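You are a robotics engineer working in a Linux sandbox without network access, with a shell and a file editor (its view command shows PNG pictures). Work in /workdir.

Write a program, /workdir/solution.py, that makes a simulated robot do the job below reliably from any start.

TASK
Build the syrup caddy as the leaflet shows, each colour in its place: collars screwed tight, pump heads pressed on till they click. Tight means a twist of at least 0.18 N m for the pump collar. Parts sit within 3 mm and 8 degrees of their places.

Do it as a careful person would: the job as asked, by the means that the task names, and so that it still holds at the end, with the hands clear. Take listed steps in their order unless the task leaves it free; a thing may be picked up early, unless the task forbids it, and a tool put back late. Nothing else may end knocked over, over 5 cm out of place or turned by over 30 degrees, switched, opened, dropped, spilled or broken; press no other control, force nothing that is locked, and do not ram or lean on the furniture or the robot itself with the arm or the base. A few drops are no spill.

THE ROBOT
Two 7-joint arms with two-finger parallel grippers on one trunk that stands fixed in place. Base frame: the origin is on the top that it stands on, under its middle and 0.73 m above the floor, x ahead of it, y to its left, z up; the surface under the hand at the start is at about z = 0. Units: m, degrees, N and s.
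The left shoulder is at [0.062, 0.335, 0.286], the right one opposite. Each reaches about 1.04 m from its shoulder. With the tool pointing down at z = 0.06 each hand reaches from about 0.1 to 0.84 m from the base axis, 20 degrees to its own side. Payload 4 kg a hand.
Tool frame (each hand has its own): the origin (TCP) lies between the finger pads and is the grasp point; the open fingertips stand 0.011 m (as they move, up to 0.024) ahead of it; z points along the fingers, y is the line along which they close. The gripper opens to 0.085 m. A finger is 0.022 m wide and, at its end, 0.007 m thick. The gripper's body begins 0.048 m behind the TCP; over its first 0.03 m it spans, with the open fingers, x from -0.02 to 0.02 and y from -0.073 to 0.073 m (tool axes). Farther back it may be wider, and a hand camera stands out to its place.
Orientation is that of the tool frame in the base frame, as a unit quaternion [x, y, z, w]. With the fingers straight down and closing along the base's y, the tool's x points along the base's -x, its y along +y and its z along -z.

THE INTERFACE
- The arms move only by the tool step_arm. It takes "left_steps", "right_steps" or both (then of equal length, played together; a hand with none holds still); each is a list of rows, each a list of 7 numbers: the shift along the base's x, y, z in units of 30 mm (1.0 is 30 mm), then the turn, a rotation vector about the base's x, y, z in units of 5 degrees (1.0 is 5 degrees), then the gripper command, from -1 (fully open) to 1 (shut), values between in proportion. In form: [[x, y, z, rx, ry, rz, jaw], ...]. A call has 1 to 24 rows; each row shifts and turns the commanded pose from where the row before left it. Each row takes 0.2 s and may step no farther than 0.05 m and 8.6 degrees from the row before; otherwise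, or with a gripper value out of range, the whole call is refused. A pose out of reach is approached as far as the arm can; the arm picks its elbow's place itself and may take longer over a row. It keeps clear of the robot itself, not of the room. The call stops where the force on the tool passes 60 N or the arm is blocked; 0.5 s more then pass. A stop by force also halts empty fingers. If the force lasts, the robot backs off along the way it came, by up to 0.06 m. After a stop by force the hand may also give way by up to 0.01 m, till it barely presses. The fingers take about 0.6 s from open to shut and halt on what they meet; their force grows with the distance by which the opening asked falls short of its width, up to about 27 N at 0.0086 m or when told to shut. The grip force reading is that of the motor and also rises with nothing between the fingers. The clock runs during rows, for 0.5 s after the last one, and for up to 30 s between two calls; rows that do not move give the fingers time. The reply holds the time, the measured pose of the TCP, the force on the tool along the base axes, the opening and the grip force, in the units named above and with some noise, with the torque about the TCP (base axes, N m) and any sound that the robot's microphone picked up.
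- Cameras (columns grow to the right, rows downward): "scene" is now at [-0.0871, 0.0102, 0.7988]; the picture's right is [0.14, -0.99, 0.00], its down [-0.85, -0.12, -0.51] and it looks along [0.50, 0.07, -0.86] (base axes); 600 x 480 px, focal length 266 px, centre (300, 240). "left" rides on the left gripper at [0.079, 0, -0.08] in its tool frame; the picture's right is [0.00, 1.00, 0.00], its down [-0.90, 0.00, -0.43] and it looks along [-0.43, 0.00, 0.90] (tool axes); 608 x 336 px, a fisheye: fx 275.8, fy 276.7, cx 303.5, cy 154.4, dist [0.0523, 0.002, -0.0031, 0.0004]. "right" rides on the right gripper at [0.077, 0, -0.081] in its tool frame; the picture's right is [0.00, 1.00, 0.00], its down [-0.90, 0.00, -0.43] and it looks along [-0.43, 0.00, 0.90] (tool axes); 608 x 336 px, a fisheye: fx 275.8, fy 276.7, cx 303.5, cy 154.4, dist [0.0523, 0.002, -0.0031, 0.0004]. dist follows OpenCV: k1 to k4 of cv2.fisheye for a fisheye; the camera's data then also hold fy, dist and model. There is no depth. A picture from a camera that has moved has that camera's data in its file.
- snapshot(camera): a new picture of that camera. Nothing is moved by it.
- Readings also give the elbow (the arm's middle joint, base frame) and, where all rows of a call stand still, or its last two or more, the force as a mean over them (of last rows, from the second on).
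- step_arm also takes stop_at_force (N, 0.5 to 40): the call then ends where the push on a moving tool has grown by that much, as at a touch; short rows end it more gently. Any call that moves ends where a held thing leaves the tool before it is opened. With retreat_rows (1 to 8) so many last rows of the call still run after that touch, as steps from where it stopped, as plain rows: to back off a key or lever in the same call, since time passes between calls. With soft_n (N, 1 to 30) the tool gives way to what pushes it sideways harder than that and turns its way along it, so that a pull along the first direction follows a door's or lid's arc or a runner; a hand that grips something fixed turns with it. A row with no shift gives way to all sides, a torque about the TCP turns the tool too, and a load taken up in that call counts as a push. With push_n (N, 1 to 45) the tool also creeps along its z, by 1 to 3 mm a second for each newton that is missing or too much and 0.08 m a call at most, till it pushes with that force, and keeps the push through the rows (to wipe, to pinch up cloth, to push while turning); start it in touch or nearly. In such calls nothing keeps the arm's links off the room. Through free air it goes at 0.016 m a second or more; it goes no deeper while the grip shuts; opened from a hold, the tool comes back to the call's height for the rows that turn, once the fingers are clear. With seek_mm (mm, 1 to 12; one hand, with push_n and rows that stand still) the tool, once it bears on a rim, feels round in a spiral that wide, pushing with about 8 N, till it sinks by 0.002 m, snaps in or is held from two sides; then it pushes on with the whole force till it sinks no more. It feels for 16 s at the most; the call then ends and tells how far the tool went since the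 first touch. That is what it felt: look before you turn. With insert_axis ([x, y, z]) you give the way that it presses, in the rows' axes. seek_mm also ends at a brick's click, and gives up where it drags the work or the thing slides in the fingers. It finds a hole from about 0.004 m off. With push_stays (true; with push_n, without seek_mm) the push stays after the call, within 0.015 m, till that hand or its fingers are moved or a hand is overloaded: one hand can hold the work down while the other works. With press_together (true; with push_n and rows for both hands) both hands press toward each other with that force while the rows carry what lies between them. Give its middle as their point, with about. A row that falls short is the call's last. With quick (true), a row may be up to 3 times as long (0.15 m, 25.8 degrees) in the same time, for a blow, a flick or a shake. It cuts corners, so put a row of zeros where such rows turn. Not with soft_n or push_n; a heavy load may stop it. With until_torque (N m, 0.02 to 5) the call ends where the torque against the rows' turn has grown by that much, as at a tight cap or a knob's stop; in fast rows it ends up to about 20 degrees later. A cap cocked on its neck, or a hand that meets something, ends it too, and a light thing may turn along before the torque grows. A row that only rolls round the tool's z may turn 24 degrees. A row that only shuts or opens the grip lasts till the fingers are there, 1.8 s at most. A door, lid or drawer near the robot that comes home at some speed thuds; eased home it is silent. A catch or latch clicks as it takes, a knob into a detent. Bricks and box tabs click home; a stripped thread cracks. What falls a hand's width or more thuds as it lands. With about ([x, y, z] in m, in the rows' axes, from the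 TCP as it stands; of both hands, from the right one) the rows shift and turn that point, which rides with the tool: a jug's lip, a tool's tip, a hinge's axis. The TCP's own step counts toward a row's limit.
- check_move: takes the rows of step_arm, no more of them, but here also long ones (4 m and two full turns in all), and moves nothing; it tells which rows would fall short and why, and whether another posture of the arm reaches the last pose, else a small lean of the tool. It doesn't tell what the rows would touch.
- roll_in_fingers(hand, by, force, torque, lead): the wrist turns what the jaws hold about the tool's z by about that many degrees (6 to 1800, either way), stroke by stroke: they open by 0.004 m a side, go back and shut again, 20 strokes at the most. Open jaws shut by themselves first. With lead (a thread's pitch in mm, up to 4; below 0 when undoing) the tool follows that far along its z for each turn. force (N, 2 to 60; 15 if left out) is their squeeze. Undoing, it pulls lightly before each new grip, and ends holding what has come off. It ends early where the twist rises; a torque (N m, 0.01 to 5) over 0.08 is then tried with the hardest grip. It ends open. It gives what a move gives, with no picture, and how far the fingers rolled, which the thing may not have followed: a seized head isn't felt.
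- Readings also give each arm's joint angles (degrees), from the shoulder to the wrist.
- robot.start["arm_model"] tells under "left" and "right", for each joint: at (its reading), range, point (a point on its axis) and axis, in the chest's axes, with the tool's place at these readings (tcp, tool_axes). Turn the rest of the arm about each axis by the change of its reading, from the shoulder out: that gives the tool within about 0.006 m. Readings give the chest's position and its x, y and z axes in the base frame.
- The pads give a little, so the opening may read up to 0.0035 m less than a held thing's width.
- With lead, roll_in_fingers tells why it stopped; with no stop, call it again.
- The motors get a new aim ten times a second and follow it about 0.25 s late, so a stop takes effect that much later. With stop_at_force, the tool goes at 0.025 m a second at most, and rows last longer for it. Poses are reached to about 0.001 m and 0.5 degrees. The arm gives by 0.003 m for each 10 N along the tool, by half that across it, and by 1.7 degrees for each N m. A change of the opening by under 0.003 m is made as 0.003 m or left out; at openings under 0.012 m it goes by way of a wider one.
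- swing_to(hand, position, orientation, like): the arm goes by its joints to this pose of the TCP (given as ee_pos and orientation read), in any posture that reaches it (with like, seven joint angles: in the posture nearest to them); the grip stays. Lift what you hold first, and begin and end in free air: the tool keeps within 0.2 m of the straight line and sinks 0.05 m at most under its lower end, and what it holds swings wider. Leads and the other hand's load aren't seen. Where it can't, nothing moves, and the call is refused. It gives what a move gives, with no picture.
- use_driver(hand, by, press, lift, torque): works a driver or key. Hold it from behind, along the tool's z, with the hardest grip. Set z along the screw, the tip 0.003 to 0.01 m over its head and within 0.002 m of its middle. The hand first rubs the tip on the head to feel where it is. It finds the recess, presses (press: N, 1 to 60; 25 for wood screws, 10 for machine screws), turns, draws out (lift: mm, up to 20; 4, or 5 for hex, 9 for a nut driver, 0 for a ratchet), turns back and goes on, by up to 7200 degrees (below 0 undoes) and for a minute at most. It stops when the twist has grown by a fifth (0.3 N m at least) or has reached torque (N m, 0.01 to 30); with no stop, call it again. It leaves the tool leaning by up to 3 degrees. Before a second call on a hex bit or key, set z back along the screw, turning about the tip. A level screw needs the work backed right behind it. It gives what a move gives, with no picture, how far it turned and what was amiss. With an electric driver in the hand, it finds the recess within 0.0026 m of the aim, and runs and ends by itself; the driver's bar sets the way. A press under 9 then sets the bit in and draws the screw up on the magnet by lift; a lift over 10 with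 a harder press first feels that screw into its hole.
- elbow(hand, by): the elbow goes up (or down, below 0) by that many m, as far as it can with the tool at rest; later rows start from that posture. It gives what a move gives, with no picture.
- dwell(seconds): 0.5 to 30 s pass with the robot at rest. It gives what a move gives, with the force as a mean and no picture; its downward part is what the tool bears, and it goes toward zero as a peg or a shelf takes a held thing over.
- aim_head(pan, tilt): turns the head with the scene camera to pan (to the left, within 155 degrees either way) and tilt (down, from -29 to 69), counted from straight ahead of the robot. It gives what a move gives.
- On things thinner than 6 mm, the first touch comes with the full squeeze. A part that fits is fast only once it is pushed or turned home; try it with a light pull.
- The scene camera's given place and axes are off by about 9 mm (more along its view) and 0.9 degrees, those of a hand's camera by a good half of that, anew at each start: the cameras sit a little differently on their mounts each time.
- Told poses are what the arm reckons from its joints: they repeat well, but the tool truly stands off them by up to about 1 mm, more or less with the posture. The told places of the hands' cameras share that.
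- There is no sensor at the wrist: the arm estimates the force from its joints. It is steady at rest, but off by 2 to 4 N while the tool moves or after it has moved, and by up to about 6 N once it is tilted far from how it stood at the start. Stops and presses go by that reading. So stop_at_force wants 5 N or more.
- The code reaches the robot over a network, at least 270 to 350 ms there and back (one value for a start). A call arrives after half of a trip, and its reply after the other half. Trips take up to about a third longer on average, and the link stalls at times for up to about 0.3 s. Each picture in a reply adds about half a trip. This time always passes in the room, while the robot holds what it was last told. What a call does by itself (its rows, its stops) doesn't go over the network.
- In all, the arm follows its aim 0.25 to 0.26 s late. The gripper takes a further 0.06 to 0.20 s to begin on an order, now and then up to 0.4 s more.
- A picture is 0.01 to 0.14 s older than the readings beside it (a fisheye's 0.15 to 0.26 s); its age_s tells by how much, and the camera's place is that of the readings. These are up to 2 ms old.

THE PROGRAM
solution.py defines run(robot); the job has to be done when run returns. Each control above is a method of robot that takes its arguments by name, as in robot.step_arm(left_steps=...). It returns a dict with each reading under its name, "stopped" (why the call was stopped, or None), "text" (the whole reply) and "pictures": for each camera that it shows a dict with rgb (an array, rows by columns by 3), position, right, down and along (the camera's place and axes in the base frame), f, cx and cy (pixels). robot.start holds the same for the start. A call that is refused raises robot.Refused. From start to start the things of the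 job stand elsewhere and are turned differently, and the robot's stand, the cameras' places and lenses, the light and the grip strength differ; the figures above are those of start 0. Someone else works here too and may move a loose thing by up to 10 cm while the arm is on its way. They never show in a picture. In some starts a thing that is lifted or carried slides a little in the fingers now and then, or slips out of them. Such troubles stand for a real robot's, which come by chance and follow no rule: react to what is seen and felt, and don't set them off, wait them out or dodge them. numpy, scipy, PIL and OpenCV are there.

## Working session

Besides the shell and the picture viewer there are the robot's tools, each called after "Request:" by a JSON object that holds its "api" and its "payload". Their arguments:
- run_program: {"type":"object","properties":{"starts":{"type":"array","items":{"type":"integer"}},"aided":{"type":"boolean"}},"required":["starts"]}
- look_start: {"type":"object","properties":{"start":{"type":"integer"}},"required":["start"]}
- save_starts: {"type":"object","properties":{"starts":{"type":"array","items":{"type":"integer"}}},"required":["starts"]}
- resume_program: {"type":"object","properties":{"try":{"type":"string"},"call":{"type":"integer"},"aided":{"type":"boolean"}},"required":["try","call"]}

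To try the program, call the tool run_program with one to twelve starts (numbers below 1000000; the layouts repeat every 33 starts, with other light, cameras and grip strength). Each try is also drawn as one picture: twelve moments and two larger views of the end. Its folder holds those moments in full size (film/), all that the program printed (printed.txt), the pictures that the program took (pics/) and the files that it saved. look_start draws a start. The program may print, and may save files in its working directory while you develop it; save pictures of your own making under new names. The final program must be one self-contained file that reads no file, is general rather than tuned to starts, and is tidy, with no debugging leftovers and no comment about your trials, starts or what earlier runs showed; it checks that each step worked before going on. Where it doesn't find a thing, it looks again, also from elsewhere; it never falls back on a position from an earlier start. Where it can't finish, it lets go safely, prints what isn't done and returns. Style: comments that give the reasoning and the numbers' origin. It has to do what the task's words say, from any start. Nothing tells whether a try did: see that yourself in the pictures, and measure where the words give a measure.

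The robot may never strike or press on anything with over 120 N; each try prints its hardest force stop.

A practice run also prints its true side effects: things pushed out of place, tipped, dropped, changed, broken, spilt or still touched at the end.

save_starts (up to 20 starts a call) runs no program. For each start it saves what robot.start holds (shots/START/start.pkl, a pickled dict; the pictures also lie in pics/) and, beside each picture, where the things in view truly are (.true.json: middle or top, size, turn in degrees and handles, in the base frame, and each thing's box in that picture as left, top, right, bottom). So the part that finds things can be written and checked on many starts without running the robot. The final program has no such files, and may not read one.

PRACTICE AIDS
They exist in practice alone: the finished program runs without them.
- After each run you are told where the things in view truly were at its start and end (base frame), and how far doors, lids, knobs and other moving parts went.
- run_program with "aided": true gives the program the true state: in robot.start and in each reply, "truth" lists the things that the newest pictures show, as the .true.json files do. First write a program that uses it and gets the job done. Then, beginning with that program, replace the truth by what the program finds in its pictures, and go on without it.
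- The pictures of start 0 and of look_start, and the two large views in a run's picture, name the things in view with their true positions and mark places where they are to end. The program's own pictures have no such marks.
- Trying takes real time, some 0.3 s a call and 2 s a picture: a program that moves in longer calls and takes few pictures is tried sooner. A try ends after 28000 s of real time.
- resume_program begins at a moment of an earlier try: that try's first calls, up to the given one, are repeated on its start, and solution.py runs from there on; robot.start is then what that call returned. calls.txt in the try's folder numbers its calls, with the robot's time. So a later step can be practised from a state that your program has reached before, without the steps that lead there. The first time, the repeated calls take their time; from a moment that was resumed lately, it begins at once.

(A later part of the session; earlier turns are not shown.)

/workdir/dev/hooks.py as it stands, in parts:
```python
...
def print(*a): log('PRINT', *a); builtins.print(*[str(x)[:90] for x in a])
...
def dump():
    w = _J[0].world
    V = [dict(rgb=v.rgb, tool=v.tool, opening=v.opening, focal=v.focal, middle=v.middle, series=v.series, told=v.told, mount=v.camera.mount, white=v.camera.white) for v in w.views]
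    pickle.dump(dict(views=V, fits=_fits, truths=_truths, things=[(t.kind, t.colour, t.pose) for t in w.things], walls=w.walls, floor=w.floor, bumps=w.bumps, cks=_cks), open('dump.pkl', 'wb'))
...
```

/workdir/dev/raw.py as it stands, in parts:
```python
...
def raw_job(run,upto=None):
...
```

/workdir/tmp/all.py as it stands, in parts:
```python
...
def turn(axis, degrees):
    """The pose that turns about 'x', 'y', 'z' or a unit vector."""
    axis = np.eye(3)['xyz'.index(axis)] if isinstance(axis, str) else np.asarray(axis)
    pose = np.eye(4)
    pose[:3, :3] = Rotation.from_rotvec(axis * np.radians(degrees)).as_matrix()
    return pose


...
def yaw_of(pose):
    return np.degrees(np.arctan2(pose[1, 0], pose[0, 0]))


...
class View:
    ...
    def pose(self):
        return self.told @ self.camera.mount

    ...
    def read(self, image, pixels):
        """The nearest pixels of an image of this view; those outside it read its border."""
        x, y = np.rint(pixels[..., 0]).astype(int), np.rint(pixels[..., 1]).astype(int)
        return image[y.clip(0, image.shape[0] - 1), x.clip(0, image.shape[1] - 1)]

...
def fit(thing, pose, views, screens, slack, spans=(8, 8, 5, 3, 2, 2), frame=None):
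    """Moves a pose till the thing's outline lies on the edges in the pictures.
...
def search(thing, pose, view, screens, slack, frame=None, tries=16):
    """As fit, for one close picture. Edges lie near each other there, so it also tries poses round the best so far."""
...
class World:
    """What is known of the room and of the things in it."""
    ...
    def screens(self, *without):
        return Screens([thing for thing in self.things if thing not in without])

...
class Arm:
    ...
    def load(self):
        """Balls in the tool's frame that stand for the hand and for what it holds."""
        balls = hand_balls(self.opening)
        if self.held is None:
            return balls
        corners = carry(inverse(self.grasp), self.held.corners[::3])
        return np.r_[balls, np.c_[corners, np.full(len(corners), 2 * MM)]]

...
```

View /workdir/tmp/pics.png

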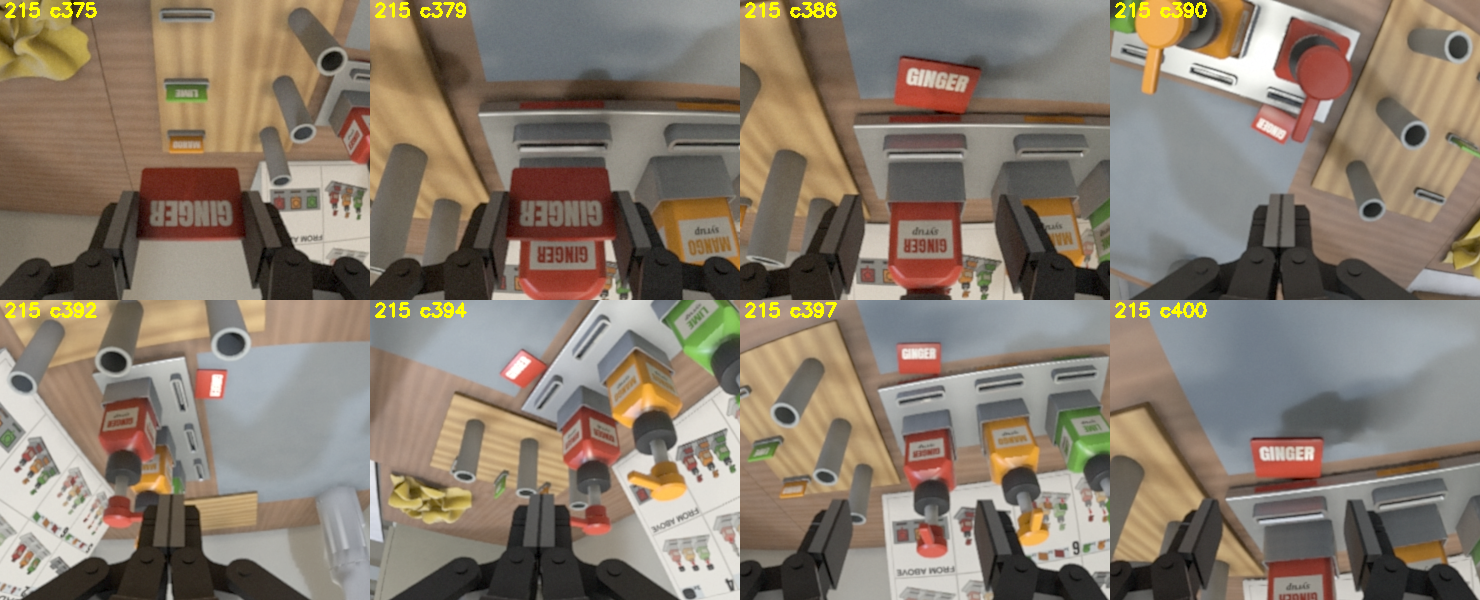

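View /workdir/tmp/ends.png

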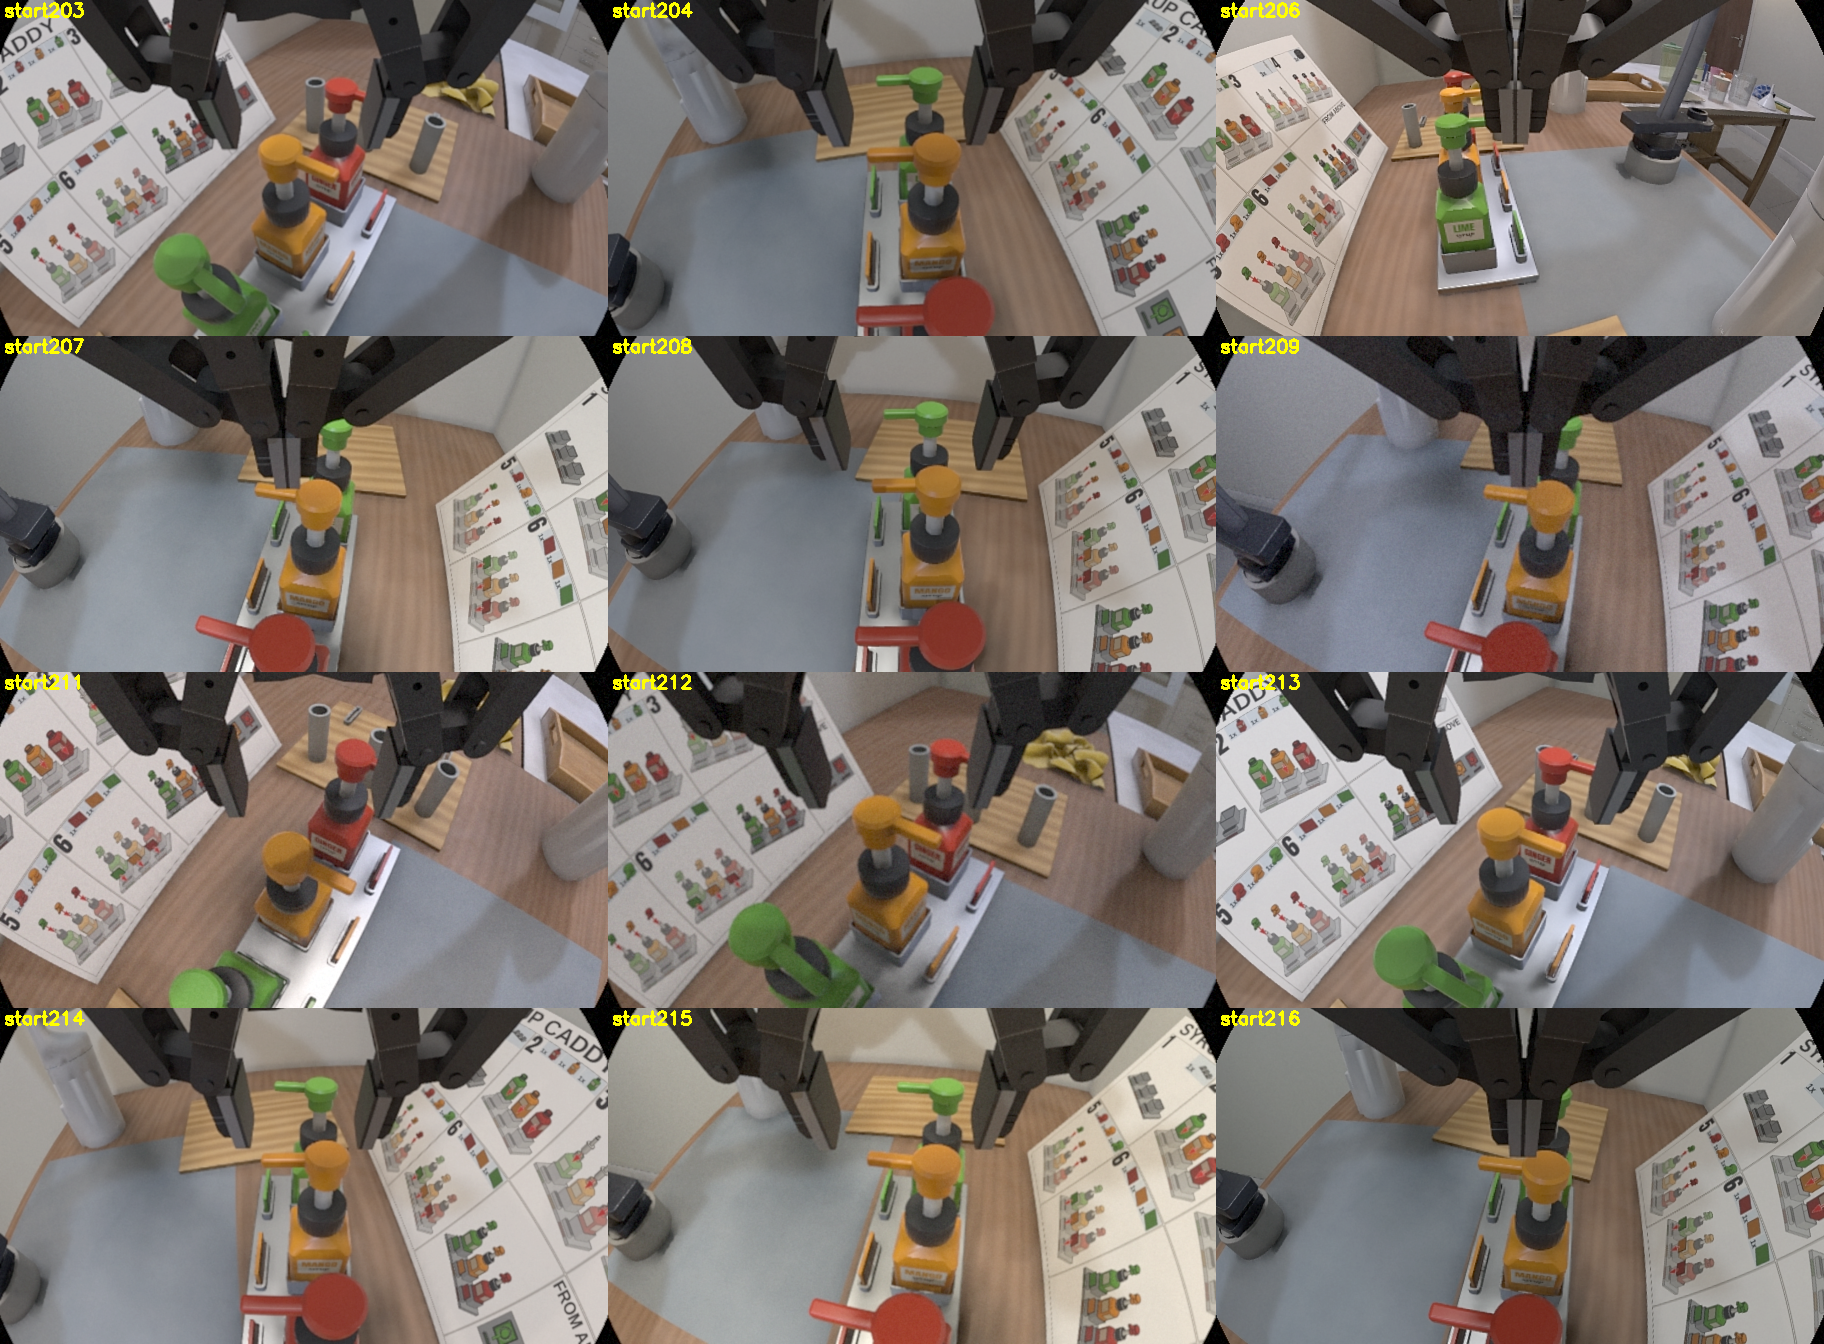

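```bash
cd /workdir; cat dev/raw.py; sed -n 196,232p src/p3*.py; grep -h "check (.* head" runs/0[12][0-9]_*/log.txt | python3 -c "
import sys,re,numpy as np
e=[]
for l in sys.stdin:
    m=re.search(r'\|t[\d.]+ y(-?[\d.]+)\] ERR.* true t(\d+) y(-?[\d.]+)',l)
    if m and int(m[2])<5: e.append((float(m[1])-float(m[3])+90+180)%360-180)
e=np.array(e); print(len(e),np.percentile(e,[0,1,5,25,50,75,95,99,100]).round(1))"
```

```text
"""rebuild views and world from a run's saved pictures (unaided runs have no dump)"""
from world import *
from world import _R
import json
def raw_job(run,upto=None):
    n=int(run.split('start')[1]); r=_R(); r.start=pickle.load(open('/workdir/shots/%d/start.pkl'%(n%33),'rb'))
    j=Job(r); w=j.world
    mount=shift(0.078,0,-0.08); mount[:3,:3]=Rotation.from_matrix(np.c_[[0,1,0],[-.9,0,-.43],[-.43,0,.9]]).as_matrix()
    pics=[p for p in sorted(glob.glob(f'/workdir/runs/{run}/pics/*.png'),key=lambda p:int(p.split('/')[-1].split('_')[0])) if '/000_' not in p]
    calls=[int(l.split()[0]) for l in open(f'/workdir/runs/{run}/calls.txt') if 'snapshot' in l]
    V=[]
    for i,p in enumerate(pics[:upto]):
        d=json.load(open(p[:-3]+'json')); d['rgb']=np.ascontiguousarray(cv2.imread(p)[...,::-1]); d['dist']=np.array(d['dist'])
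        v=View(i,d,j.arms['right' in p].camera,None,0.085); v.tool=v.told@inverse(mount); v.call=calls[i]; V.append(v)
    w.views=V[:18]
    j.survey=lambda arm,*a:[v for v in w.views if v.camera is arm.camera]
    j.learn_room()
    return j,V
def turned_to_spout(head, views, screens):
    """A head's pose, turned to where the pictures show its spout, which is too small for a fit to tell."""
    turns = np.arange(-180, 180, 4)
    poses = np.array([head.pose @ turn('z', by) for by in turns])
    # Five points along the spout have to show the colour, and those beside it should not.
    # One that is hidden, or in line with the head's own body, tells nothing.
    probes = carry(poses, grid(np.linspace(19, 36, 5), [-9, -3, 0, 3, 9], [17]).reshape(-1, 3) * MM)
    body = Screens([Thing('head', pose=head.pose, shape=head.shape[:3])], -MM)
    total, count = 0.06, 0.1
    for view in views:
        pixels = view.project(probes)
        hidden = screens.hide(probes.reshape(-1, 3), view.eye) | body.hide(probes.reshape(-1, 3), view.eye, True)
        shown = view.read(view.clear, pixels) * ~hidden.reshape(len(turns), -1)
        total, count = total + shown * likeness(head.colour, view.colours(pixels)), count + shown
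    match = (total / count).reshape(-1, 5, 5)
    along = np.maximum(match[..., 2], 0.7 * match[..., 1:4].max(-1))  # a highlight may leave only its edges coloured
    scores = np.sort(along)[:, :2].mean(1) - 0.4 * match[..., ::4].mean((1, 2)) - np.abs(turns) / 2000
    best = scores.argmax()
    return poses[best] if abs(turns[best]) > 4 and scores[best] > scores[turns == 0] + 0.35 else head.pose


def lettering_up(pose, views, screens):
    """A plate's pose, or the same turned over if the pictures show its lettering in the lower half."""
    strokes = np.zeros(2)
    for view in views:
        side = np.sign(pose[:3, 1] @ (view.eye - pose[:3, 3]))
        points = carry(pose, grid(np.arange(-16, 17), [2 * side], [8, 11, 14, 22, 25, 28])[:, 0] * MM)
        pixels = view.project(points)
        shown = view.read(view.clear, pixels) * ~screens.hide(points.reshape(-1, 3), view.eye).reshape(-1, 6)
        # Pale strokes make steps along a line, which a highlight doesn't. They count where both halves show.
        steps = np.abs(np.diff(view.colours(pixels)[..., 2], axis=0)) * shown[1:] * shown[1:, ::-1]
        strokes += steps.reshape(-1, 2, 3).sum((0, 2))
    return pose @ shift(z=36 * MM) @ turn('y', 180) if strokes[0] > strokes[1] + 1 else pose


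@functools.cache
def skin_of(kind):
482 [-6.1 -3.  -1.8 -0.8 -0.1  0.3  1.4  2.8 85.9]
```

```bash
cd /workdir; grep -H "check (.* head" runs/0[12][0-9]_*/log.txt | python3 -c "
import sys,re,numpy as np
R=[]
for l in sys.stdin:
    m=re.search(r'\|t[\d.]+ y(-?[\d.]+)\] ERR.* true t(\d+) y(-?[\d.]+)',l)
    if m and int(m[2])<5:
        e=(float(m[1])-float(m[3])+90+180)%360-180
        if abs(e)>2.5: print(l[5:18],round(e,1),l.split(':')[1][:130].strip())
"; grep snapshot runs/043_start214/calls.txt | awk '$1>290 {printf "%s ", $1}'
```

```text
013_start16/l -2.9 1078.9    74 = check (lime head v85) -> None [434.4 87.9 151.5|t0.5 y169.1] ERR[-0.3  2.4  1.1] true t0 y-98.0
014_start12/l 7.5 945.5    77 = check (ginger head v73) -> None [413.8 -99.0 150.0|t0.5 y-177.5] ERR[-1.3 -0.6 -5.6] true t2 y-95.0
014_start6/lo -6.1 1065.8   101 = check (ginger head v87) -> None [374.0 -84.6 151.5|t0.4 y172.9] ERR[-3.  -0.  -3.1] true t0 y-91.0
015_start36/l -2.8 978.7    84 = check (ginger head v78) -> None [347.2 -69.4 151.1|t0.1 y161.2] ERR[ 0.8  0.8 -3.4] true t0 y-106.0
015_start36/l -2.6 1062.9    90 = check (lime head v84) -> None [395.3 100.8 151.3|t0.1 y164.4] ERR[ 2.7  0.3 -3.2] true t0 y-103.0
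016_start22/l 85.9 1343.3   114 = check (mango head v103) -> None [407.8 8.3 151.1|t0.2 y-164.1] ERR[ -8.7 -16.2  -3.4] true t0 y-160.0
016_start22/l 85.7 1354.5   115 = check (mango head v104) -> None [408.5 8.1 151.1|t0.3 y-164.3] ERR[ -8.  -16.4   0.6] true t0 y-160.0
016_start23/l 2.8 1052.9   109 = check (lime head v90) -> None [394.7 86.4 150.5|t0.2 y-177.2] ERR[-1.3 -2.2 -4. ] true t0 y-90.0
016_start27/l -4.9 1253.4   141 = check (ginger head v116) -> None [369.9 -77.7 152.2|t0.2 y157.1] ERR[ 3.   3.4 -3.2] true t1 y-108.0
016_start28/l -3.4 935.2    82 = check (ginger head v73) -> None [380.2 -29.1 150.5|t0.4 y171.6] ERR[ 0.4  1.8 -4. ] true t1 y-95.0
016_start31/l 3.9 1127.2    99 = check (mango head v85) -> None [394.8 -1.7 151.0|t0.5 y-178.1] ERR[-1.1 -3.  -3.5] true t0 y-92.0
016_start42/l -2.7 962.3   101 = check (ginger head v78) -> None [382.9 -61.5 151.1|t0.3 y177.3] ERR[-0.1  0.2 -3.4] true t0 y-90.0
017_start106/ 2.8 1085.3    96 = check (lime head v85) -> None [405.6 89.9 151.7|t0.1 y176.8] ERR[ 0.6 -1.3  1.2] true t0 y-96.0
017_start66/l -4.1 909.4    85 = check (ginger head v73) -> None [342.0 -24.2 150.1|t0.2 y167.9] ERR[ 2.3  2.5 -4.3] true t0 y-98.0
025_start158/ -4.4 1673.3   235 = check (ginger head v112) -> None [342.0 -53.1 152.0|t0.4 y158.6] ERR[ 1.8 -0.4 -3.6] true t0 y-107.0
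026_start161/ 2.7 1453.0   206 = check (lime head v123) -> None [411.7 127.8 151.2|t0.2 y179.7] ERR[ 0.6 -3.1 -3.4] true t0 y-93.0
292 297 299 303 305 312 319 322 324 329 332 341 347 350 352 362 364 366 369 371 377 380 389 395 398 400 407 411 418 422 424 429 434 441 446 448 453 458 463 467 469 471 
```

```bash
cd /workdir/dev; ls ../runs/043_start214/film | head -3; cat > spout.py <<'EOF'
from raw import *
from multiprocessing import Pool
# true (caddy yaw, head yaw lime, mango, ginger) at the end of run 043
T={203:(-91,-91,-91,-91),204:(-98,-99,-99,-97),206:(-88,-87,-88,-89),207:(-92,-90,-93,-92),208:(-80,-79,-80,-79),209:(-92,-92,-91,-93),
211:(-89,-89,-88,-90),212:(-92,-92,-91,-92),213:(-87,-87,-88,-87),214:(-100,-107,-99,-100),215:(-90,-88,-89,-90),216:(-89,-91,-90,-88)}
def prep(n):
    f=f'/workdir/tmp/rev_{n}.pkl'
    if os.path.exists(f): return pickle.load(open(f,'rb'))
    j,V=raw_job(f'043_start{n}'); w=j.world
    for p in j.parts:
        p.pose=w.caddy.pose@p.seat
        if p not in w.things: w.things.append(p)
    out=(w.things,j.parts,w.caddy,V[-3:]); pickle.dump(out,open(f,'wb')); return out
def one(n):
    things,parts,caddy,V=prep(n); w=World(); w.things=things; s=f'{n} caddy {yaw_of(caddy.pose)-T[n][0]:.1f} '
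    for k,p in enumerate([p for p in parts if p.kind=='head']):
        tr=T[n][1+k]-90; s+=f'\n   {p.colour} off {T[n][1+k]-T[n][0]}: '
        for v in V:
            r=[fit(p,p.pose@turn('z',b),[v],w.screens(p),(3,3,1,1,1,8),(5,3,2,2)) for b in(0,-8,8)]
            s+=' | '+' '.join(f'{(yaw_of(q)-tr+180)%360-180:5.1f}({sh:.2f})' for q,sh in r)
    return s
if __name__=='__main__':
    with Pool(6) as P_: print('\n'.join(P_.map(one,T)))
EOF
nproc; time python3 spout.py
```

```text
00_0s.png
01_36s.png
02_74s.png
2
203 caddy 0.5 
   lime off 0:  |   0.6(0.60)  -7.4(0.51)  10.4(0.53) |  -0.6(0.74)  -5.0(0.69)   8.1(0.69) |   0.2(0.63)  -4.9(0.64)   2.5(0.64)
   mango off 0:  |   0.5(0.74)  -3.2(0.65)   1.0(0.74) |  -0.7(0.71)  -1.1(0.70)   7.9(0.62) |  -0.6(0.69)  -1.9(0.69)   0.8(0.70)
   ginger off 0:  |   1.1(0.62)  -4.7(0.59)   4.6(0.62) |   0.4(0.82)  -8.2(0.78)   8.1(0.81) |  -1.2(0.68)  -1.5(0.68)  10.0(0.51)
204 caddy 0.4 
   lime off -1:  |   0.1(0.76)  -2.5(0.76)   2.1(0.74) |  -0.5(0.76)  -1.1(0.74)   9.6(0.63) |   1.4(0.73)   1.1(0.73)   9.3(0.53)
   mango off -1:  |  -0.1(0.70)  -0.7(0.69)  13.0(0.50) |   0.9(0.72)  -0.4(0.70)   8.7(0.61) |   1.2(0.59)  -3.0(0.58)   5.0(0.57)
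   ginger off 1:  |   0.3(0.61)   0.2(0.61)   5.7(0.49) |   1.0(0.80)  -8.6(0.74)   7.2(0.83) |   1.9(0.70)  -1.9(0.68)   5.9(0.64)
206 caddy -0.2 
   lime off 1:  |   0.1(0.67)  -9.2(0.64)   3.9(0.68) |  -1.1(0.03)  -9.2(0.02)   8.5(0.15) |  -2.0(0.59)  -7.4(0.56)   2.9(0.58)
   mango off 0:  |   1.0(0.60)  -7.5(0.55)   7.3(0.60) |  -0.2(0.60)  -7.0(0.65)   5.5(0.60) |  -0.5(0.70)  -1.3(0.69)   1.2(0.68)
   ginger off -1:  |   1.8(0.43)  -6.1(0.41)   7.9(0.43) |   1.1(0.70)  -3.4(0.67)   4.9(0.63) |  -0.2(0.76)  -5.9(0.67)   8.9(0.65)
207 caddy -0.1 
   lime off 2:  |  -1.6(0.33) -10.7(0.35)   6.7(0.31) |  -0.1(0.83) -11.1(0.65)   0.1(0.83) |  -0.2(0.76)  -8.5(0.62)   0.4(0.76)
   mango off -1:  |  -0.2(0.73)  -0.4(0.72)   5.1(0.58) |   1.1(0.53)  -5.8(0.47)   4.9(0.52) |  -0.2(0.43)  -2.4(0.41)   6.3(0.35)
   ginger off 0:  |  -0.0(0.64)  -0.2(0.65)   8.4(0.43) |   1.7(0.70)  -1.0(0.69)   4.3(0.66) |   0.4(0.66)  -2.7(0.66)   3.9(0.63)
208 caddy 0.3 
   lime off 1:  |  -0.8(0.81)  -2.4(0.80)   0.9(0.80) |  -0.7(0.79)  -9.6(0.65)   7.3(0.65) |   0.1(0.72)  -2.0(0.69)   0.6(0.72)
   mango off 0:  |   0.9(0.65)   0.2(0.65)   1.4(0.65) |   0.9(0.84)  -7.1(0.72)   2.6(0.80) |   1.6(0.75)   0.1(0.75)   3.8(0.72)
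   ginger off 1:  |   0.4(0.58)  -8.3(0.43)   0.5(0.58) |  -0.5(0.69)  -7.1(0.71)   7.1(0.71) |   0.9(0.74)  -2.3(0.74)   4.6(0.67)
209 caddy 0.4 
   lime off 0:  |   0.1(0.32)  -6.4(0.33)   8.2(0.33) |  -0.4(0.76)  -0.5(0.75)   8.2(0.58) |  -1.0(0.72)  -1.5(0.71)   7.1(0.55)
   mango off 1:  |  -0.3(0.66)  -0.7(0.66)   0.3(0.66) |  -1.5(0.54)  -8.3(0.51)  10.2(0.56) |  -1.1(0.49)  -2.7(0.48)   2.5(0.49)
   ginger off -1:  |  -0.7(0.64)  -0.8(0.65)   8.8(0.40) |   1.8(0.70)  -0.7(0.69)   3.7(0.68) |   0.4(0.53)  -2.5(0.52)   5.2(0.50)
211 caddy 0.3 
   lime off 0:  |  -0.4(0.58)  -8.5(0.61)   7.8(0.60) |   0.5(0.73)  -8.1(0.73)  10.3(0.72) |  -0.6(0.54)  -5.1(0.51)   7.6(0.54)
   mango off 1:  |   0.8(0.60)  -9.5(0.45)   0.9(0.59) |   0.3(0.71)  -8.0(0.62)   1.3(0.71) |  -0.3(0.75)  -2.4(0.73)   1.5(0.74)
   ginger off -1:  |   1.9(0.65)  -6.3(0.61)   9.1(0.63) |   1.1(0.77)  -6.9(0.71)   8.2(0.73) |   0.2(0.72)  -0.4(0.71)   7.3(0.60)
212 caddy -0.2 
   lime off 0:  |   1.6(0.60)  -8.1(0.51)   3.1(0.54) |  -0.8(0.71)  -5.0(0.65)   7.6(0.64) |  -0.0(0.61)  -4.9(0.59)   2.9(0.61)
   mango off 1:  |   0.7(0.67)  -7.1(0.51)   1.0(0.66) |  -0.5(0.67)  -8.8(0.61)   1.6(0.65) |  -1.8(0.73)  -3.9(0.71)  -0.3(0.71)
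   ginger off 0:  |   0.8(0.56)  -6.9(0.50)   5.9(0.56) |   0.9(0.84)  -7.1(0.74)   7.2(0.78) |  -1.3(0.60)  -2.1(0.60)   6.3(0.46)
213 caddy 0.2 
   lime off 0:  |  -1.3(0.62)  -8.5(0.56)   7.5(0.53) |   0.5(0.38)  -7.3(0.48)   7.2(0.39) |  -1.4(0.64)  -4.4(0.62)   7.4(0.60)
   mango off -1:  |   0.6(0.75)  -8.4(0.55)   0.9(0.75) |   0.2(0.70)  -1.4(0.72)   9.3(0.61) |  -0.5(0.70)  -3.3(0.69)   3.3(0.68)
   ginger off 0:  |   0.5(0.69)  -0.5(0.70)   1.6(0.67) |   0.9(0.81)  -7.5(0.79)   7.2(0.80) |  -0.4(0.71)  -0.7(0.72)   5.8(0.57)
214 caddy -0.3 
   lime off -7:  |   0.7(0.78)  -0.6(0.78)  11.9(0.57) |   0.7(0.73)   0.3(0.73)  15.1(0.58) |   2.2(0.56)  -1.3(0.56)  14.1(0.52)
   mango off 1:  |   0.5(0.67)  -0.1(0.66)   0.9(0.67) |   0.3(0.77)  -9.5(0.67)   1.2(0.76) |   0.3(0.60) -11.0(0.50)   0.8(0.60)
   ginger off 0:  |   0.3(0.57)  -8.6(0.41)   7.5(0.42) |  -0.5(0.81)  -5.7(0.74)   7.9(0.81) |   0.1(0.65)  -2.4(0.63)   4.0(0.63)
215 caddy 0.4 
   lime off 2:  |  -0.8(0.70)  -2.3(0.69)   0.4(0.70) |  -0.5(0.81)  -8.6(0.66)   5.7(0.67) |  -1.1(0.80)  -8.0(0.65)  -0.6(0.79)
   mango off 1:  |  -0.2(0.68)  -0.8(0.67)   1.1(0.67) |   0.9(0.73)  -0.7(0.69)   1.6(0.73) |  -0.6(0.67)  -1.9(0.67)   2.5(0.67)
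   ginger off 0:  |  -0.3(0.65)  -5.1(0.41)   8.0(0.42) |   2.3(0.22)  -5.1(0.19)   7.6(0.25) |   0.2(0.61)  -2.8(0.62)   7.0(0.48)
216 caddy 0.6 
   lime off -2:  |   7.4(0.39)  -2.7(0.31)   9.6(0.42) |   0.3(0.80)  -0.1(0.80)  10.1(0.67) |   0.6(0.71)   0.4(0.71)  12.0(0.51)
   mango off -1:  |  -0.6(0.63)  -1.0(0.63)  10.6(0.43) |   0.5(0.62)  -6.0(0.63)  11.9(0.63) |   0.2(0.55)  -1.1(0.54)   2.4(0.51)
   ginger off 1:  |  -0.2(0.66)  -6.3(0.45)   7.8(0.48) |   0.5(0.77)  -7.6(0.62)   1.6(0.75) |  -0.4(0.15)  -9.3(0.17)   8.0(0.13)
real	4m48.305s
user	8m51.467s
sys	0m32.657s
```

```bash
cd /workdir; grep -n -A14 "def feel_in" src/p5*.py; python3 - <<'EOF'
import glob,re,collections
C=collections.Counter()
for f in sorted(glob.glob('runs/0[1-4]*/log.txt')):
    if int(f[5:8])<15: continue
    L=open(f).read().split('\n'); cur=None
    for i,l in enumerate(L):
        m=re.search(r'= measure_seat \((\w+ (\w+))',l)
        if m: cur=m[2]
        if '= lower' in l and cur: C[cur]+=1
        if '= feel_in' in l and cur=='plate':
            hi=[re.search(r'high (\S+)',x)[1] for x in L[max(0,i-12):i] if '= lower' in x]
            st=[x for x in L[max(0,i-3):i] if 'seek_mm' in x]
            nxt=next((x for x in L[i:i+40] if re.search(r'= check|! check|! insert|= lower',x)),'')
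            w=re.search(r'first touch: (\[.*?\])',l)
            print(f[5:-8],l.split()[0],'high',hi[-1:],w and w[1],re.sub(r'.* w 0\.\d+','',st[-1])[:75] if st else '','=>',re.sub(r'.*(= check|! check|! insert|= lower).*?(ERR.*|high.*|the \w+ plate d.*|$)',r'\1 \2',nxt)[:50])
print(C)
EOF
```

```text
192:    def feel_in(self, force, spiral):
193-        """Feels in a spiral so many mm wide for the hole that the held part has missed, and pushes it in."""
194-        return self.call('step_arm', **{f'{self.name}_steps': [[0, 0, 0, 0, 0, 0, self.jaw]] * 2},
195-                         push_n=force, seek_mm=spiral, insert_axis=[0, 0, -1])
196-
197-    def swing(self, end):
198-        """Turns the joints evenly to a posture.
199-
200-        On a long swing the robot may take a way of its own, up to 0.2 m aside. Close to the leaflet, which is tall
201-        and light, it is therefore led along in steps of 35 degrees.
202-        """
203-        sheet = [thing for thing in self.world.things if thing.kind == 'leaflet']
204-        close = self.sweep(self.joints, end, sheet).min() < 0.05
205-        postures = np.linspace(self.joints, end, 2 + close * int(np.degrees(np.abs(end - self.joints).max()) / 35))[1:]
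206-        for joints, tool in zip(np.degrees(postures), self.chain.forward(postures)[0]):
015_start43 1567.0 high ['12.3'] [-0.0015, -0.0011, -0.0104]  q [79, 36, 19, 124, 51, 11, 76] stopped in row 2 (right hand): it sank and => = check ERR[ 2.1  0.8 -0.4] true t0 y100.0
015_start52 1140.7 high ['14.5'] [0.0025, 0.0017, -0.0121]  q [76, 34, 20, 138, 105, 12, 15] stopped in row 2 (right hand): it sank an => = check ERR[-1.6  0.9 -1.5] true t0 y90.0
016_start22 1590.2 high ['12.4'] [-0.0041, -0.002, 0.0002]  q [83, 39, 17, 118, 53, 14, 74]  => = check ERR[ 3.1 -0.7  0.2] true t0 y106.0
016_start22 1649.8 high ['12.5'] [-0.001, 0.002, -0.0116]  q [89, 40, 40, 131, 55, -7, 80] stopped in row 2 (right hand): it sank and => = check ERR[ 2.7 -0.9  0.5] true t0 y106.0
016_start42 1250.7 high ['16.4'] [-0.0047, 0.0014, -0.012]  q [76, 43, 4, 102, 41, 36, 70] stopped in row 2 (right hand): it sank and  => = lower high 15.9
016_start42 1265.2 high ['15.9'] [-0.0042, 0.0001, -0.0121]  q [76, 43, 3, 102, 42, 36, 69] stopped in row 2 (right hand): it sank and  => ! insert the lime plate doesn't go in
016_start42 1290.4 high ['15.4'] [-0.0048, -0.0004, -0.0121]  q [76, 44, 3, 102, 43, 37, 68] stopped in row 2 (right hand): it sank and  => = lower high 16.1
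016_start42 1304.6 high ['16.1'] [-0.0044, -0.0005, -0.0121]  q [75, 43, 1, 101, 43, 37, 68] stopped in row 2 (right hand): it sank and  => ! insert the lime plate doesn't go in
017_start112 1856.9 high ['4.3'] [-0.0003, 0.0001, -0.0003]  q [-8, 29, 2, 128, -2, 22, -81]  => = lower high 7.2
017_start112 1884.9 high ['7.2'] [0.0062, -0.0013, -0.0005]  q [-7, 29, 2, 126, -5, 25, -78]  => ! insert the mango plate doesn't go in
017_start112 1922.1 high ['6.9'] [-0.0004, 0.0001, -0.0002]  q [-4, 29, 6, 127, -8, 24, -76]  => = lower high 6.5
017_start112 1949.5 high ['6.5'] [0.0063, -0.0002, -0.0006]  q [-4, 29, 6, 126, -10, 24, -74]  => ! insert the mango plate doesn't go in
017_start112 2054.1 high ['10.2'] [-0.0031, -0.0012, 0.0]  q [77, 39, 9, 115, 47, 27, 65]  => = check ERR[-0.4  0.8  1. ] true t0 y-88.0
017_start55 1546.0 high ['10.0'] [0.0, -0.0009, -0.009]  q [84, 38, 33, 130, 55, -4, 84] stopped in row 2 (right hand): it sank and => = check ERR[ 1.4  0.2 -1. ] true t0 y105.0
017_start66 1287.0 high ['15.2'] [-0.0025, 0.0005, -0.0121]  q [80, 35, 8, 125, 49, 26, 51] stopped in row 2 (right hand): it sank and  => = check ERR[ 3.7 -1.9 -0.9] true t0 y82.0
017_start66 1459.8 high ['5.7'] [0.0009, 0.0027, -0.0075]  q [64, 60, 0, 54, 1, 64, -68] stopped in row 2 (left hand): it sank and be => 
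017_start69 1885.5 high ['10.8'] [-0.0034, -0.004, 0.0001]  q [80, 39, 7, 115, 46, 33, 51]  => = check ERR[ 0.8 -1.   0. ] true t0 y76.0
017_start73 1468.8 high ['18.1'] [0.0027, -0.0042, -0.012]  q [71, 32, 13, 133, 72, 18, 44] stopped in row 2 (right hand): it sank and => = check ERR[-6.3  3.7 -0.4] true t0 y84.0
018_start41 1863.7 high ['9.8'] [0.0021, 0.0011, -0.012]  q [91, 35, 23, 133, 64, 12, 46] stopped in row 2 (right hand): it sank and => = check ERR[-2.  -1.3  0.4] true t0 y92.0
018_start84 1402.7 high ['10.5'] [0.0033, 0.0, -0.0121]  q [88, 38, 38, 134, 73, 0, 47] stopped in row 2 (right hand): it sank and  => = check ERR[ 0.7  0.3 -0.5] true t4 y-89.0
019_start135 1249.8 high ['11.6'] [0.0006, -0.0014, -0.0106]  q [84, 36, 13, 130, 57, 24, 39] stopped in row 2 (right hand): it sank and => = check ERR[2.2 0.  0.4] true t0 y75.0
019_start135 1355.4 high ['11.3'] [0.0003, -0.0016, -0.0101]  q [76, 39, 5, 115, 46, 32, 58] stopped in row 2 (right hand): it sank and  => = check ERR[2.2 0.2 0.5] true t0 y75.0
019_start136 2431.8 high ['11.4'] [-0.0031, -0.0018, 0.0001]  q [81, 37, 11, 121, 52, 22, 63]  => = check ERR[0.1 0.8 0.7] true t0 y95.0
019_start139 1369.8 high ['15.7'] [-0.0038, 0.0008, -0.0119]  q [79, 38, 14, 121, 54, 22, 56] stopped in row 2 (right hand): it sank and => = check ERR[ 3.4 -0.8 -0.2] true t0 y86.0
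019_start142 1418.8 high ['16.0'] [-0.001, -0.0011, -0.0113]  q [75, 35, 15, 124, 50, 12, 79] stopped in row 2 (right hand): it sank and => = check ERR[ 2.6  0.7 -0.3] true t1 y100.0
020_start145 1592.3 high ['12.0'] [-0.0006, -0.0003, -0.0088]  q [85, 36, 28, 133, 72, 7, 46] stopped in row 2 (right hand): it sank and  => = check ERR[ 2.4  0.2 -0.2] true t0 y91.0
020_start148 1322.0 high ['11.6'] [-0.0001, -0.0012, -0.0106]  q [71, 39, 10, 115, 43, 26, 68] stopped in row 2 (right hand): it sank and => = check ERR[ 2.5  1.2 -0.6] true t0 y80.0
020_start153 1140.7 high ['13.5'] [-0.001, -0.0023, -0.0117]  q [82, 35, 26, 136, 88, 8, 31] stopped in row 2 (right hand): it sank and  => = check ERR[ 3.   2.1 -0.1] true t0 y90.0
020_start169 1671.4 high ['14.9'] [-0.0025, -0.0018, -0.0119]  q [82, 36, 13, 121, 49, 20, 66] stopped in row 2 (right hand): it sank and => = check ERR[ 3.1  1.  -0.5] true t0 y95.0
021_start136 1510.2 high ['11.0'] [-0.0002, -0.0012, -0.0087]  q [102, 39, 45, 137, 76, -2, 41] stopped in row 2 (right hand): it sank an => = check ERR[ 1.5  0.2 -0.9] true t0 y94.0
021_start146 1365.8 high ['8.8'] [0.0002, -0.0005, -0.0075]  q [76, 41, 7, 108, 42, 30, 69] stopped in row 2 (right hand): it sank and  => = check ERR[0.8 1.4 0.1] true t0 y87.0
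025_start158 1915.1 high ['10.6'] [-0.0009, -0.0015, -0.0107]  q [86, 33, 17, 135, 70, 17, 37] stopped in row 2 (right hand): it sank and => = check ERR[0.9 0.1 0.1] true t0 y88.0
025_start158 2045.7 high ['10.2'] [0.0008, -0.0013, -0.0107]  q [83, 38, 9, 119, 48, 26, 58] stopped in row 2 (right hand): it sank and  => = check ERR[ 0.7  0.1 -0.1] true t0 y87.0
025_start158 2183.8 high ['10.4'] [0.0031, -0.0014, -0.0121]  q [84, 45, 6, 101, 40, 39, 63] stopped in row 2 (right hand): it sank and  => = check ERR[ 0.9  0.5 -0.2] true t0 y-92.0
026_start62 1450.4 high ['15.0'] [-0.0013, -0.0002, -0.0107]  q [74, 38, 11, 115, 44, 23, 72] stopped in row 2 (right hand): it sank and => = check ERR[ 2.  -0.1 -0.2] true t0 y89.0
035_start155 240.8 high ['11.0'] [-0.0003, -0.0022, 0.0003]  q [57, 42, 0, 98, 4, 38, -71] stopped in row 2 (right hand): it sank and b => = check ERR[ 1.1 -2.1 -0.8] true t0 y-90.0
035_start155 293.3 high ['7.2'] [-0.0034, -0.0009, -0.012]  q [56, 35, 3, 114, 9, 28, -50] stopped in row 2 (right hand): it sank and  => = check ERR[ 1.4 -1.2 -0.7] true t5 y-90.0
035_start188 497.1 high ['6.9'] [-0.0021, 0.0023, -0.0087]  q [-1, 58, 1, 92, 2, 81, 1] stopped in row 2 (right hand): it sank and bea => = lower high 1.3
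035_start188 657.3 high ['6.4'] [-0.0004, 0.0003, -0.0094]  q [51, 37, 2, 109, -2, 33, -138] stopped in row 2 (right hand): it sank an => = check ERR[-0.9 -0.9 -0.8] true t0 y-89.0
035_start3 213.0 high ['11.0'] [-0.0039, 0.0016, -0.0121]  q [60, 37, 0, 108, 3, 33, -49] stopped in row 2 (left hand): it sank and b => = check ERR[ 0.3 -0.7  0.9] true t0 y-105.0
035_start3 268.5 high ['10.5'] [-0.0031, 0.0002, -0.0118]  q [58, 45, 0, 89, -2, 46, -84] stopped in row 2 (right hand): it sank and  => = check ERR[-1.   0.7  0.5] true t0 y-106.0
035_start3 325.8 high ['8.9'] [0.0029, -0.0014, -0.012]  q [56, 37, 0, 108, 2, 34, 119] stopped in row 2 (right hand): it sank and  => = check ERR[1.8 1.2 0.4] true t0 y75.0
035_start6 262.1 high ['11.7'] [-0.0033, 0.0011, -0.0119]  q [60, 40, 1, 101, 4, 37, -54] stopped in row 2 (left hand): it sank and b => = check ERR[ 0.5  0.  -0.6] true t0 y83.0
036_start188 191.2 high ['12.9'] [-0.0042, 0.0003, -0.0119]  q [31, 41, -2, 105, -11, 51, -25] stopped in row 2 (right hand): it sank a => = check ERR[-1.4 -1.  -0.9] true t0 y-90.0
036_start3 479.2 high ['11.3'] [-0.0053, -0.0001, -0.0121]  q [64, 38, 13, 108, -12, 35, -59] stopped in row 2 (right hand): it sank a => = check ERR[-0.7  0.4 -0.2] true t0 y-104.0
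036_start6 197.6 high ['12.0'] [-0.0008, 0.0006, -0.0108]  q [48, 50, -1, 82, -13, 64, -34] stopped in row 2 (left hand): it sank and => = check ERR[-0.8 -0.6 -0.7] true t0 y82.0
036_start6 351.1 high ['5.7'] [0.0011, -0.0021, -0.0052]  q [53, 44, -5, 92, 4, 44, 108]  => = check ERR[ 0.3  0.6 -0.6] true t0 y81.0
040_start221 2053.5 high ['16.1'] [-0.0032, 0.0008, -0.0111]  q [73, 34, 12, 123, 49, 18, 70] stopped in row 2 (left hand): it sank and  => = check ERR[ 0.5 -0.4  0.8] true t0 y-90.0
042_start0 629.2 high ['11.2'] [-0.0007, 0.001, -0.0104]  q [58, 40, -1, 100, 0, 41, -68] stopped in row 2 (right hand): it sank and => = check ERR[ 1.  -0.1  0. ] true t0 y81.0
042_start14 280.6 high ['8.3'] [0.0, 0.0009, -0.0088]  q [56, 44, -2, 93, 2, 44, 33] stopped in row 2 (left hand): it sank and be => = check ERR[-0.6  1.2 -1. ] true t0 y88.0
042_start18 302.7 high ['12.0'] [-0.0004, -0.001, -0.0103]  q [42, 35, 0, 114, 0, 31, -43] stopped in row 2 (right hand): it sank and  => = check ERR[-0.6 -1.1 -1.2] true t0 y92.0
042_start23 732.2 high ['12.8'] [-0.0009, 0.0014, -0.0107]  q [48, 38, -1, 107, -1, 36, -48] stopped in row 2 (left hand): it sank and => = check ERR[-0.6 -0.8 -0.8] true t0 y90.0
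042_start27 258.0 high ['5.7'] [-0.004, -0.0031, -0.001]  q [52, 42, -2, 100, 9, 57, 6]  => = lower high 5.4
042_start27 284.1 high ['5.4'] [-0.0064, -0.0043, -0.0017]  q [50, 42, -3, 100, 8, 57, 6]  => ! insert the ginger plate doesn't go in
042_start27 307.5 high ['11.1'] [-0.0016, 0.0011, -0.006]  q [52, 50, -2, 79, 6, 69, 8] stopped in row 2 (right hand): it sank and be => 
042_start27 727.2 high ['7.0'] [-0.0056, -0.0014, -0.01]  q [89, 66, 9, 81, 53, 70, -149] stopped in row 2 (right hand): it sank and => ! insert 
042_start27 813.5 high ['14.6'] [-0.0059, 0.0034, -0.0003]  q [57, 38, 0, 106, 2, 35, -31]  => = lower high -2.9
042_start27 1652.1 high ['9.7'] [-0.0008, -0.0031, -0.0104]  q [48, 38, -2, 104, 0, 36, 13] stopped in row 2 (right hand): it sank and  => = check ERR[ 0.6 -0.6  1. ] true t0 y-117.0
042_start3 259.3 high ['12.8'] [-0.0035, 0.0035, -0.0122]  q [49, 48, -1, 87, -13, 62, -28] stopped in row 2 (left hand): it sank and => = check ERR[-1.5 -0.6 -0. ] true t0 y75.0
042_start3 485.9 high ['5.0'] [-0.0014, 0.0015, -0.0014]  q [60, 41, -2, 101, 18, 54, 31]  => = check ERR[ 1.4  4.1 -6.1] true t19 y74.0
042_start5 874.2 high ['9.1'] [0.0007, -0.0012, -0.0098]  q [49, 36, 0, 111, -2, 33, -137] stopped in row 2 (right hand): it sank an => = check ERR[-1.9 -0.3 -0.5] true t0 y90.0
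042_start9 245.2 high ['13.4'] [-0.0002, -0.0033, -0.0117]  q [57, 49, -1, 92, 17, 68, 20] stopped in row 2 (right hand): it sank and  => = check ERR[ 1.5  0.3 -1.2] true t0 y-92.0
042_start9 577.2 high ['7.9'] [-0.0009, 0.0032, -0.0117]  q [53, 38, 1, 105, -2, 36, -143] stopped in row 2 (right hand): it sank an => = check ERR[ 0.9 -0.6 -1.1] true t0 y88.0
Counter({'plate': 270, 'head': 246, 'bottle': 242, 'pump': 224, 'collar': 212})
```

```bash
cd /workdir; W=210 sh dev/L 020_start169 1625 1676 'snapshot|CK ' | cut -c1-200; grep -n -B1 -A12 "'caddy':" src/p1*.py | head -60
```

```text
1625 504 sw r [368.7 -376.6 219.7|t155.3 y-2.0] F [1.2, -1.1, -1.2] w 0.06 
1631 506 st r {22, sf: 12} [368.9 -376.6 93.1|t154.9 y-2.1] F [0.5, -0.7, -0.7] w 0.06 
1631 fit lime plate v127 [340.0 -376.4 8.3|t0.2 y88.0] -> [339.9 -376.4 8.2|t0.2 y88.0] share 0.82
1631 = confirm (lime plate v127) -> True [339.9 -376.4 8.2|t0.2 y88.0] ERR[-0.2  0.6 -0.8] true t0 y-92.0
1633 508 st r {1} [366.6 -377.2 92.0|t154.9 y-2.1] F [-0.1, -0.6, -1.0] w 0.06 
1637 509 st r {13, sf: 9} [345.6 -377.6 46.4|t155.3 y-2.1] F [0.8, -1.2, -0.7] w 0.06 
1638 510 st r {1, sf: 9} [345.5 -376.6 46.7|t155.3 y-1.5] F [-0.3, -1.4, -1.4] w 0.06 
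1639 511 st r {1, sf: 9} [345.6 -376.8 46.7|t155.3 y-2.1] F [0.3, -0.9, -0.9] w 0.06 
1641 512 st r {1} [345.5 -376.6 46.9|t155.4 y-2.1] F [-1.1, -0.8, -1.1] w 0.046 
1644 513 st r {10} [345.7 -376.1 239.0|t155.5 y-2.1] F [0.3, -1.7, -1.5] w 0.046 
1644 fit lime plate v128 [340.3 -376.0 200.3|t0.5 y87.9] -> [339.4 -375.4 200.7|t0.2 y88.0] share 0.87
1644 search lime plate v128 [340.3 -376.0 200.3|t0.5 y87.9] -> [339.6 -375.4 200.9|t0.9 y88.5] share 0.88
1644 = measure_held (right) -> v128 [339.4 -375.4 200.7|t0.2 y88.0] ERR[-1.5  0.6 -0.3] true t0 y-92.0 inhand [10.1 -0.6 37.5|t155.7 y-90.1]
1644 = to_go_on (right) -> (build [303.9 34.6 12.4|t0.0 y-85.3]) 
1644 > insert (right [303.9 34.6 12.4|t0.0 y-85.3] True)
1648 515 sw r [396.9 -199.3 257.4|t164.3 y88.2] F [-0.1, -0.2, 0.0] w 0.046 
1651 516 sw r [297.7 34.2 239.1|t155.9 y-175.5] F [0.5, 0.9, 1.3] w 0.046 
1658 517 st r {24, sf: 12} [297.9 34.6 97.3|t155.7 y-175.3] F [0.4, 0.9, 1.2] w 0.046 
1660 518 st r {3, sf: 12} [297.1 34.5 79.7|t155.7 y-175.2] F [0.4, 1.8, 0.3] w 0.046 
1660 fit lime plate v129 [303.3 34.3 41.4|t0.4 y-85.3] -> [302.0 34.5 40.5|t0.4 y-85.0] share 0.54
1660 search lime plate v129 [303.3 34.3 41.4|t0.4 y-85.3] -> [302.8 35.2 37.7|t4.9 y-86.2] share 0.64
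1660 = measure_held (right) -> v129 [302.0 34.5 40.5|t0.4 y-85.0] ERR[-1.  -0.4  2.5] true t0 y95.0 inhand [11.6 -0.2 37.8|t155.9 y-90.4]
1660 fit metal caddy v129 [351.0 -49.8 -0.6|t0.0 y-85.3] -> [351.7 -49.3 -0.4|t0.0 y-85.5] share 0.55
1660 = measure_seat (lime plate v129) -> [304.8 35.2 12.4|t0.0 y-85.5] caddy [351.7 -49.3 -0.6|t0.0 y-85.5] ERR[ 1.7  0.7 -1.1] true t0 y-85.0
1662 520 st r {3, sf: 12} [301.0 35.3 66.8|t155.8 y-176.1] F [-0.5, 1.4, 1.3] w 0.046 
1663 521 st r {1, sf: 12} [299.9 34.8 66.7|t155.8 y-176.0] F [0.0, 1.7, -0.3] w 0.046 
1665 522 st r {8, sf: 8} [300.0 35.1 66.6|t155.8 y-176.0] F [0.0, 1.0, 0.8] w 0.046 stopped in row 3 (right hand): the force on the tool changed by as much as was asked; the commanded pose now lies on
1665 = lower (right [304.8 35.2 12.4|t0.0 y-85.5] 0.009 8) -> None high 14.9
1671 523 st r {2, 'push_n': 8, 'seek_mm': 4, 'insert_axis': [0, 0, -1]} [297.6 33.5 54.7|t155.7 y-175.5] F [0.6, 2.6, 1.0] w 0.046 stopped in row 2 (right hand): it sank and bears again, or is held fr
1671 = feel_in (8 4) -> right joints allow a turn about the tool's z of: [220.0, -130.0] | the right tool went since the first touch: [-0.0025, -0.0018, -0.0119] | stopped in row 2 (right hand): it sa
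1672 524 st r {1} [297.6 33.3 54.6|t155.7 y-175.5] F [1.5, 1.9, -0.3] w 0.06 
1674 525 st r {4} [277.2 32.3 100.7|t155.7 y-175.6] F [1.1, 1.6, 1.5] w 0.06 
1674 fit metal caddy v130 [351.7 -49.3 -0.6|t0.0 y-85.5] -> [351.6 -49.6 -0.4|t0.0 y-85.5] share 0.56
1674 = measure_seat (lime plate v130) -> [304.9 35.0 12.4|t0.0 y-85.5] caddy [351.6 -49.6 -0.6|t0.0 y-85.5] ERR[ 1.6  0.4 -1.1] true t0 y-85.0
1674 fit lime plate v130 [304.9 35.0 12.4|t0.0 y-85.5] -> [306.3 35.0 12.5|t0.7 y-85.4] share 0.84
1674 = check (lime plate v130) -> None [306.3 35.0 12.5|t0.7 y-85.4] ERR[ 3.1  1.  -0.5] true t0 y95.0
1674 > build_in (mango plate)
1674 = to_pick (mango plate) -> (right G(0, 25, 90)) 
20-    'plate': [Prism(0, 36, 46, 4)],
21:    'caddy': [Prism(0, 12, 270, 110)]
22-             + [Prism(12, 45, 56.5, 56.5, 2, x=k * PITCH, y=SOCKET_Y) for k in (-1, 0, 1)]
23-             + [Prism(12, 22, 52.5, 10.5, 2, x=k * PITCH, y=SLOT_Y) for k in (-1, 0, 1)],
24-    'stem': [Prism(104, 128, 12), Prism(128, 138, 8)],      # what shows of a pump above its collar
25-    'tube': [Prism(0, 92, 25)],
26-    'stand': [Prism(0, 10, 54, 12)],
27-    'board': [Prism(0, 9, 260, 200)],
28-}
29-
30-# Edges that show within a thing's outline, such as mouths and labels: flat prisms, each with the way that it faces.
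31-RIMS = {
32-    'bottle': [(Prism(106, 106, 27.5), UP), (Prism(106, 106, 22), UP)]
33-              + [(Prism(42, 69.5, 37 * abs(y), 37 * abs(x), x=25 * x, y=25 * y), (x, y, 0))
--
39-    'plate': [(Prism(36, 36, 46, 4), UP)],
40:    'caddy': [(Prism(12, 12, 270, 110), UP)]
41-             + [(Prism(45, 45, 54, 54, x=k * PITCH, y=SOCKET_Y), UP) for k in (-1, 0, 1)]
42-             + [(Prism(22, 22, 50, 8, x=k * PITCH, y=SLOT_Y), UP) for k in (-1, 0, 1)],
43-}
44-
45-SYMMETRY = {'bottle': 4, 'pump': 24, 'collar': 24, 'head': 1, 'plate': 2}   # round parts are tried every 15 degrees
46-HOLDERS = {'pump': 'tube', 'plate': 'stand'}    # what these parts stand in at the start
47-
48-# Each part's foot in the finished caddy, in mm over the top. A collar first rests 9 mm higher, on its thread.
49-SEATS = {'bottle': 13, 'pump': 23, 'collar': 106, 'head': 151, 'plate': 13}
50-
51-
52-def seat_of(kind, place):
```

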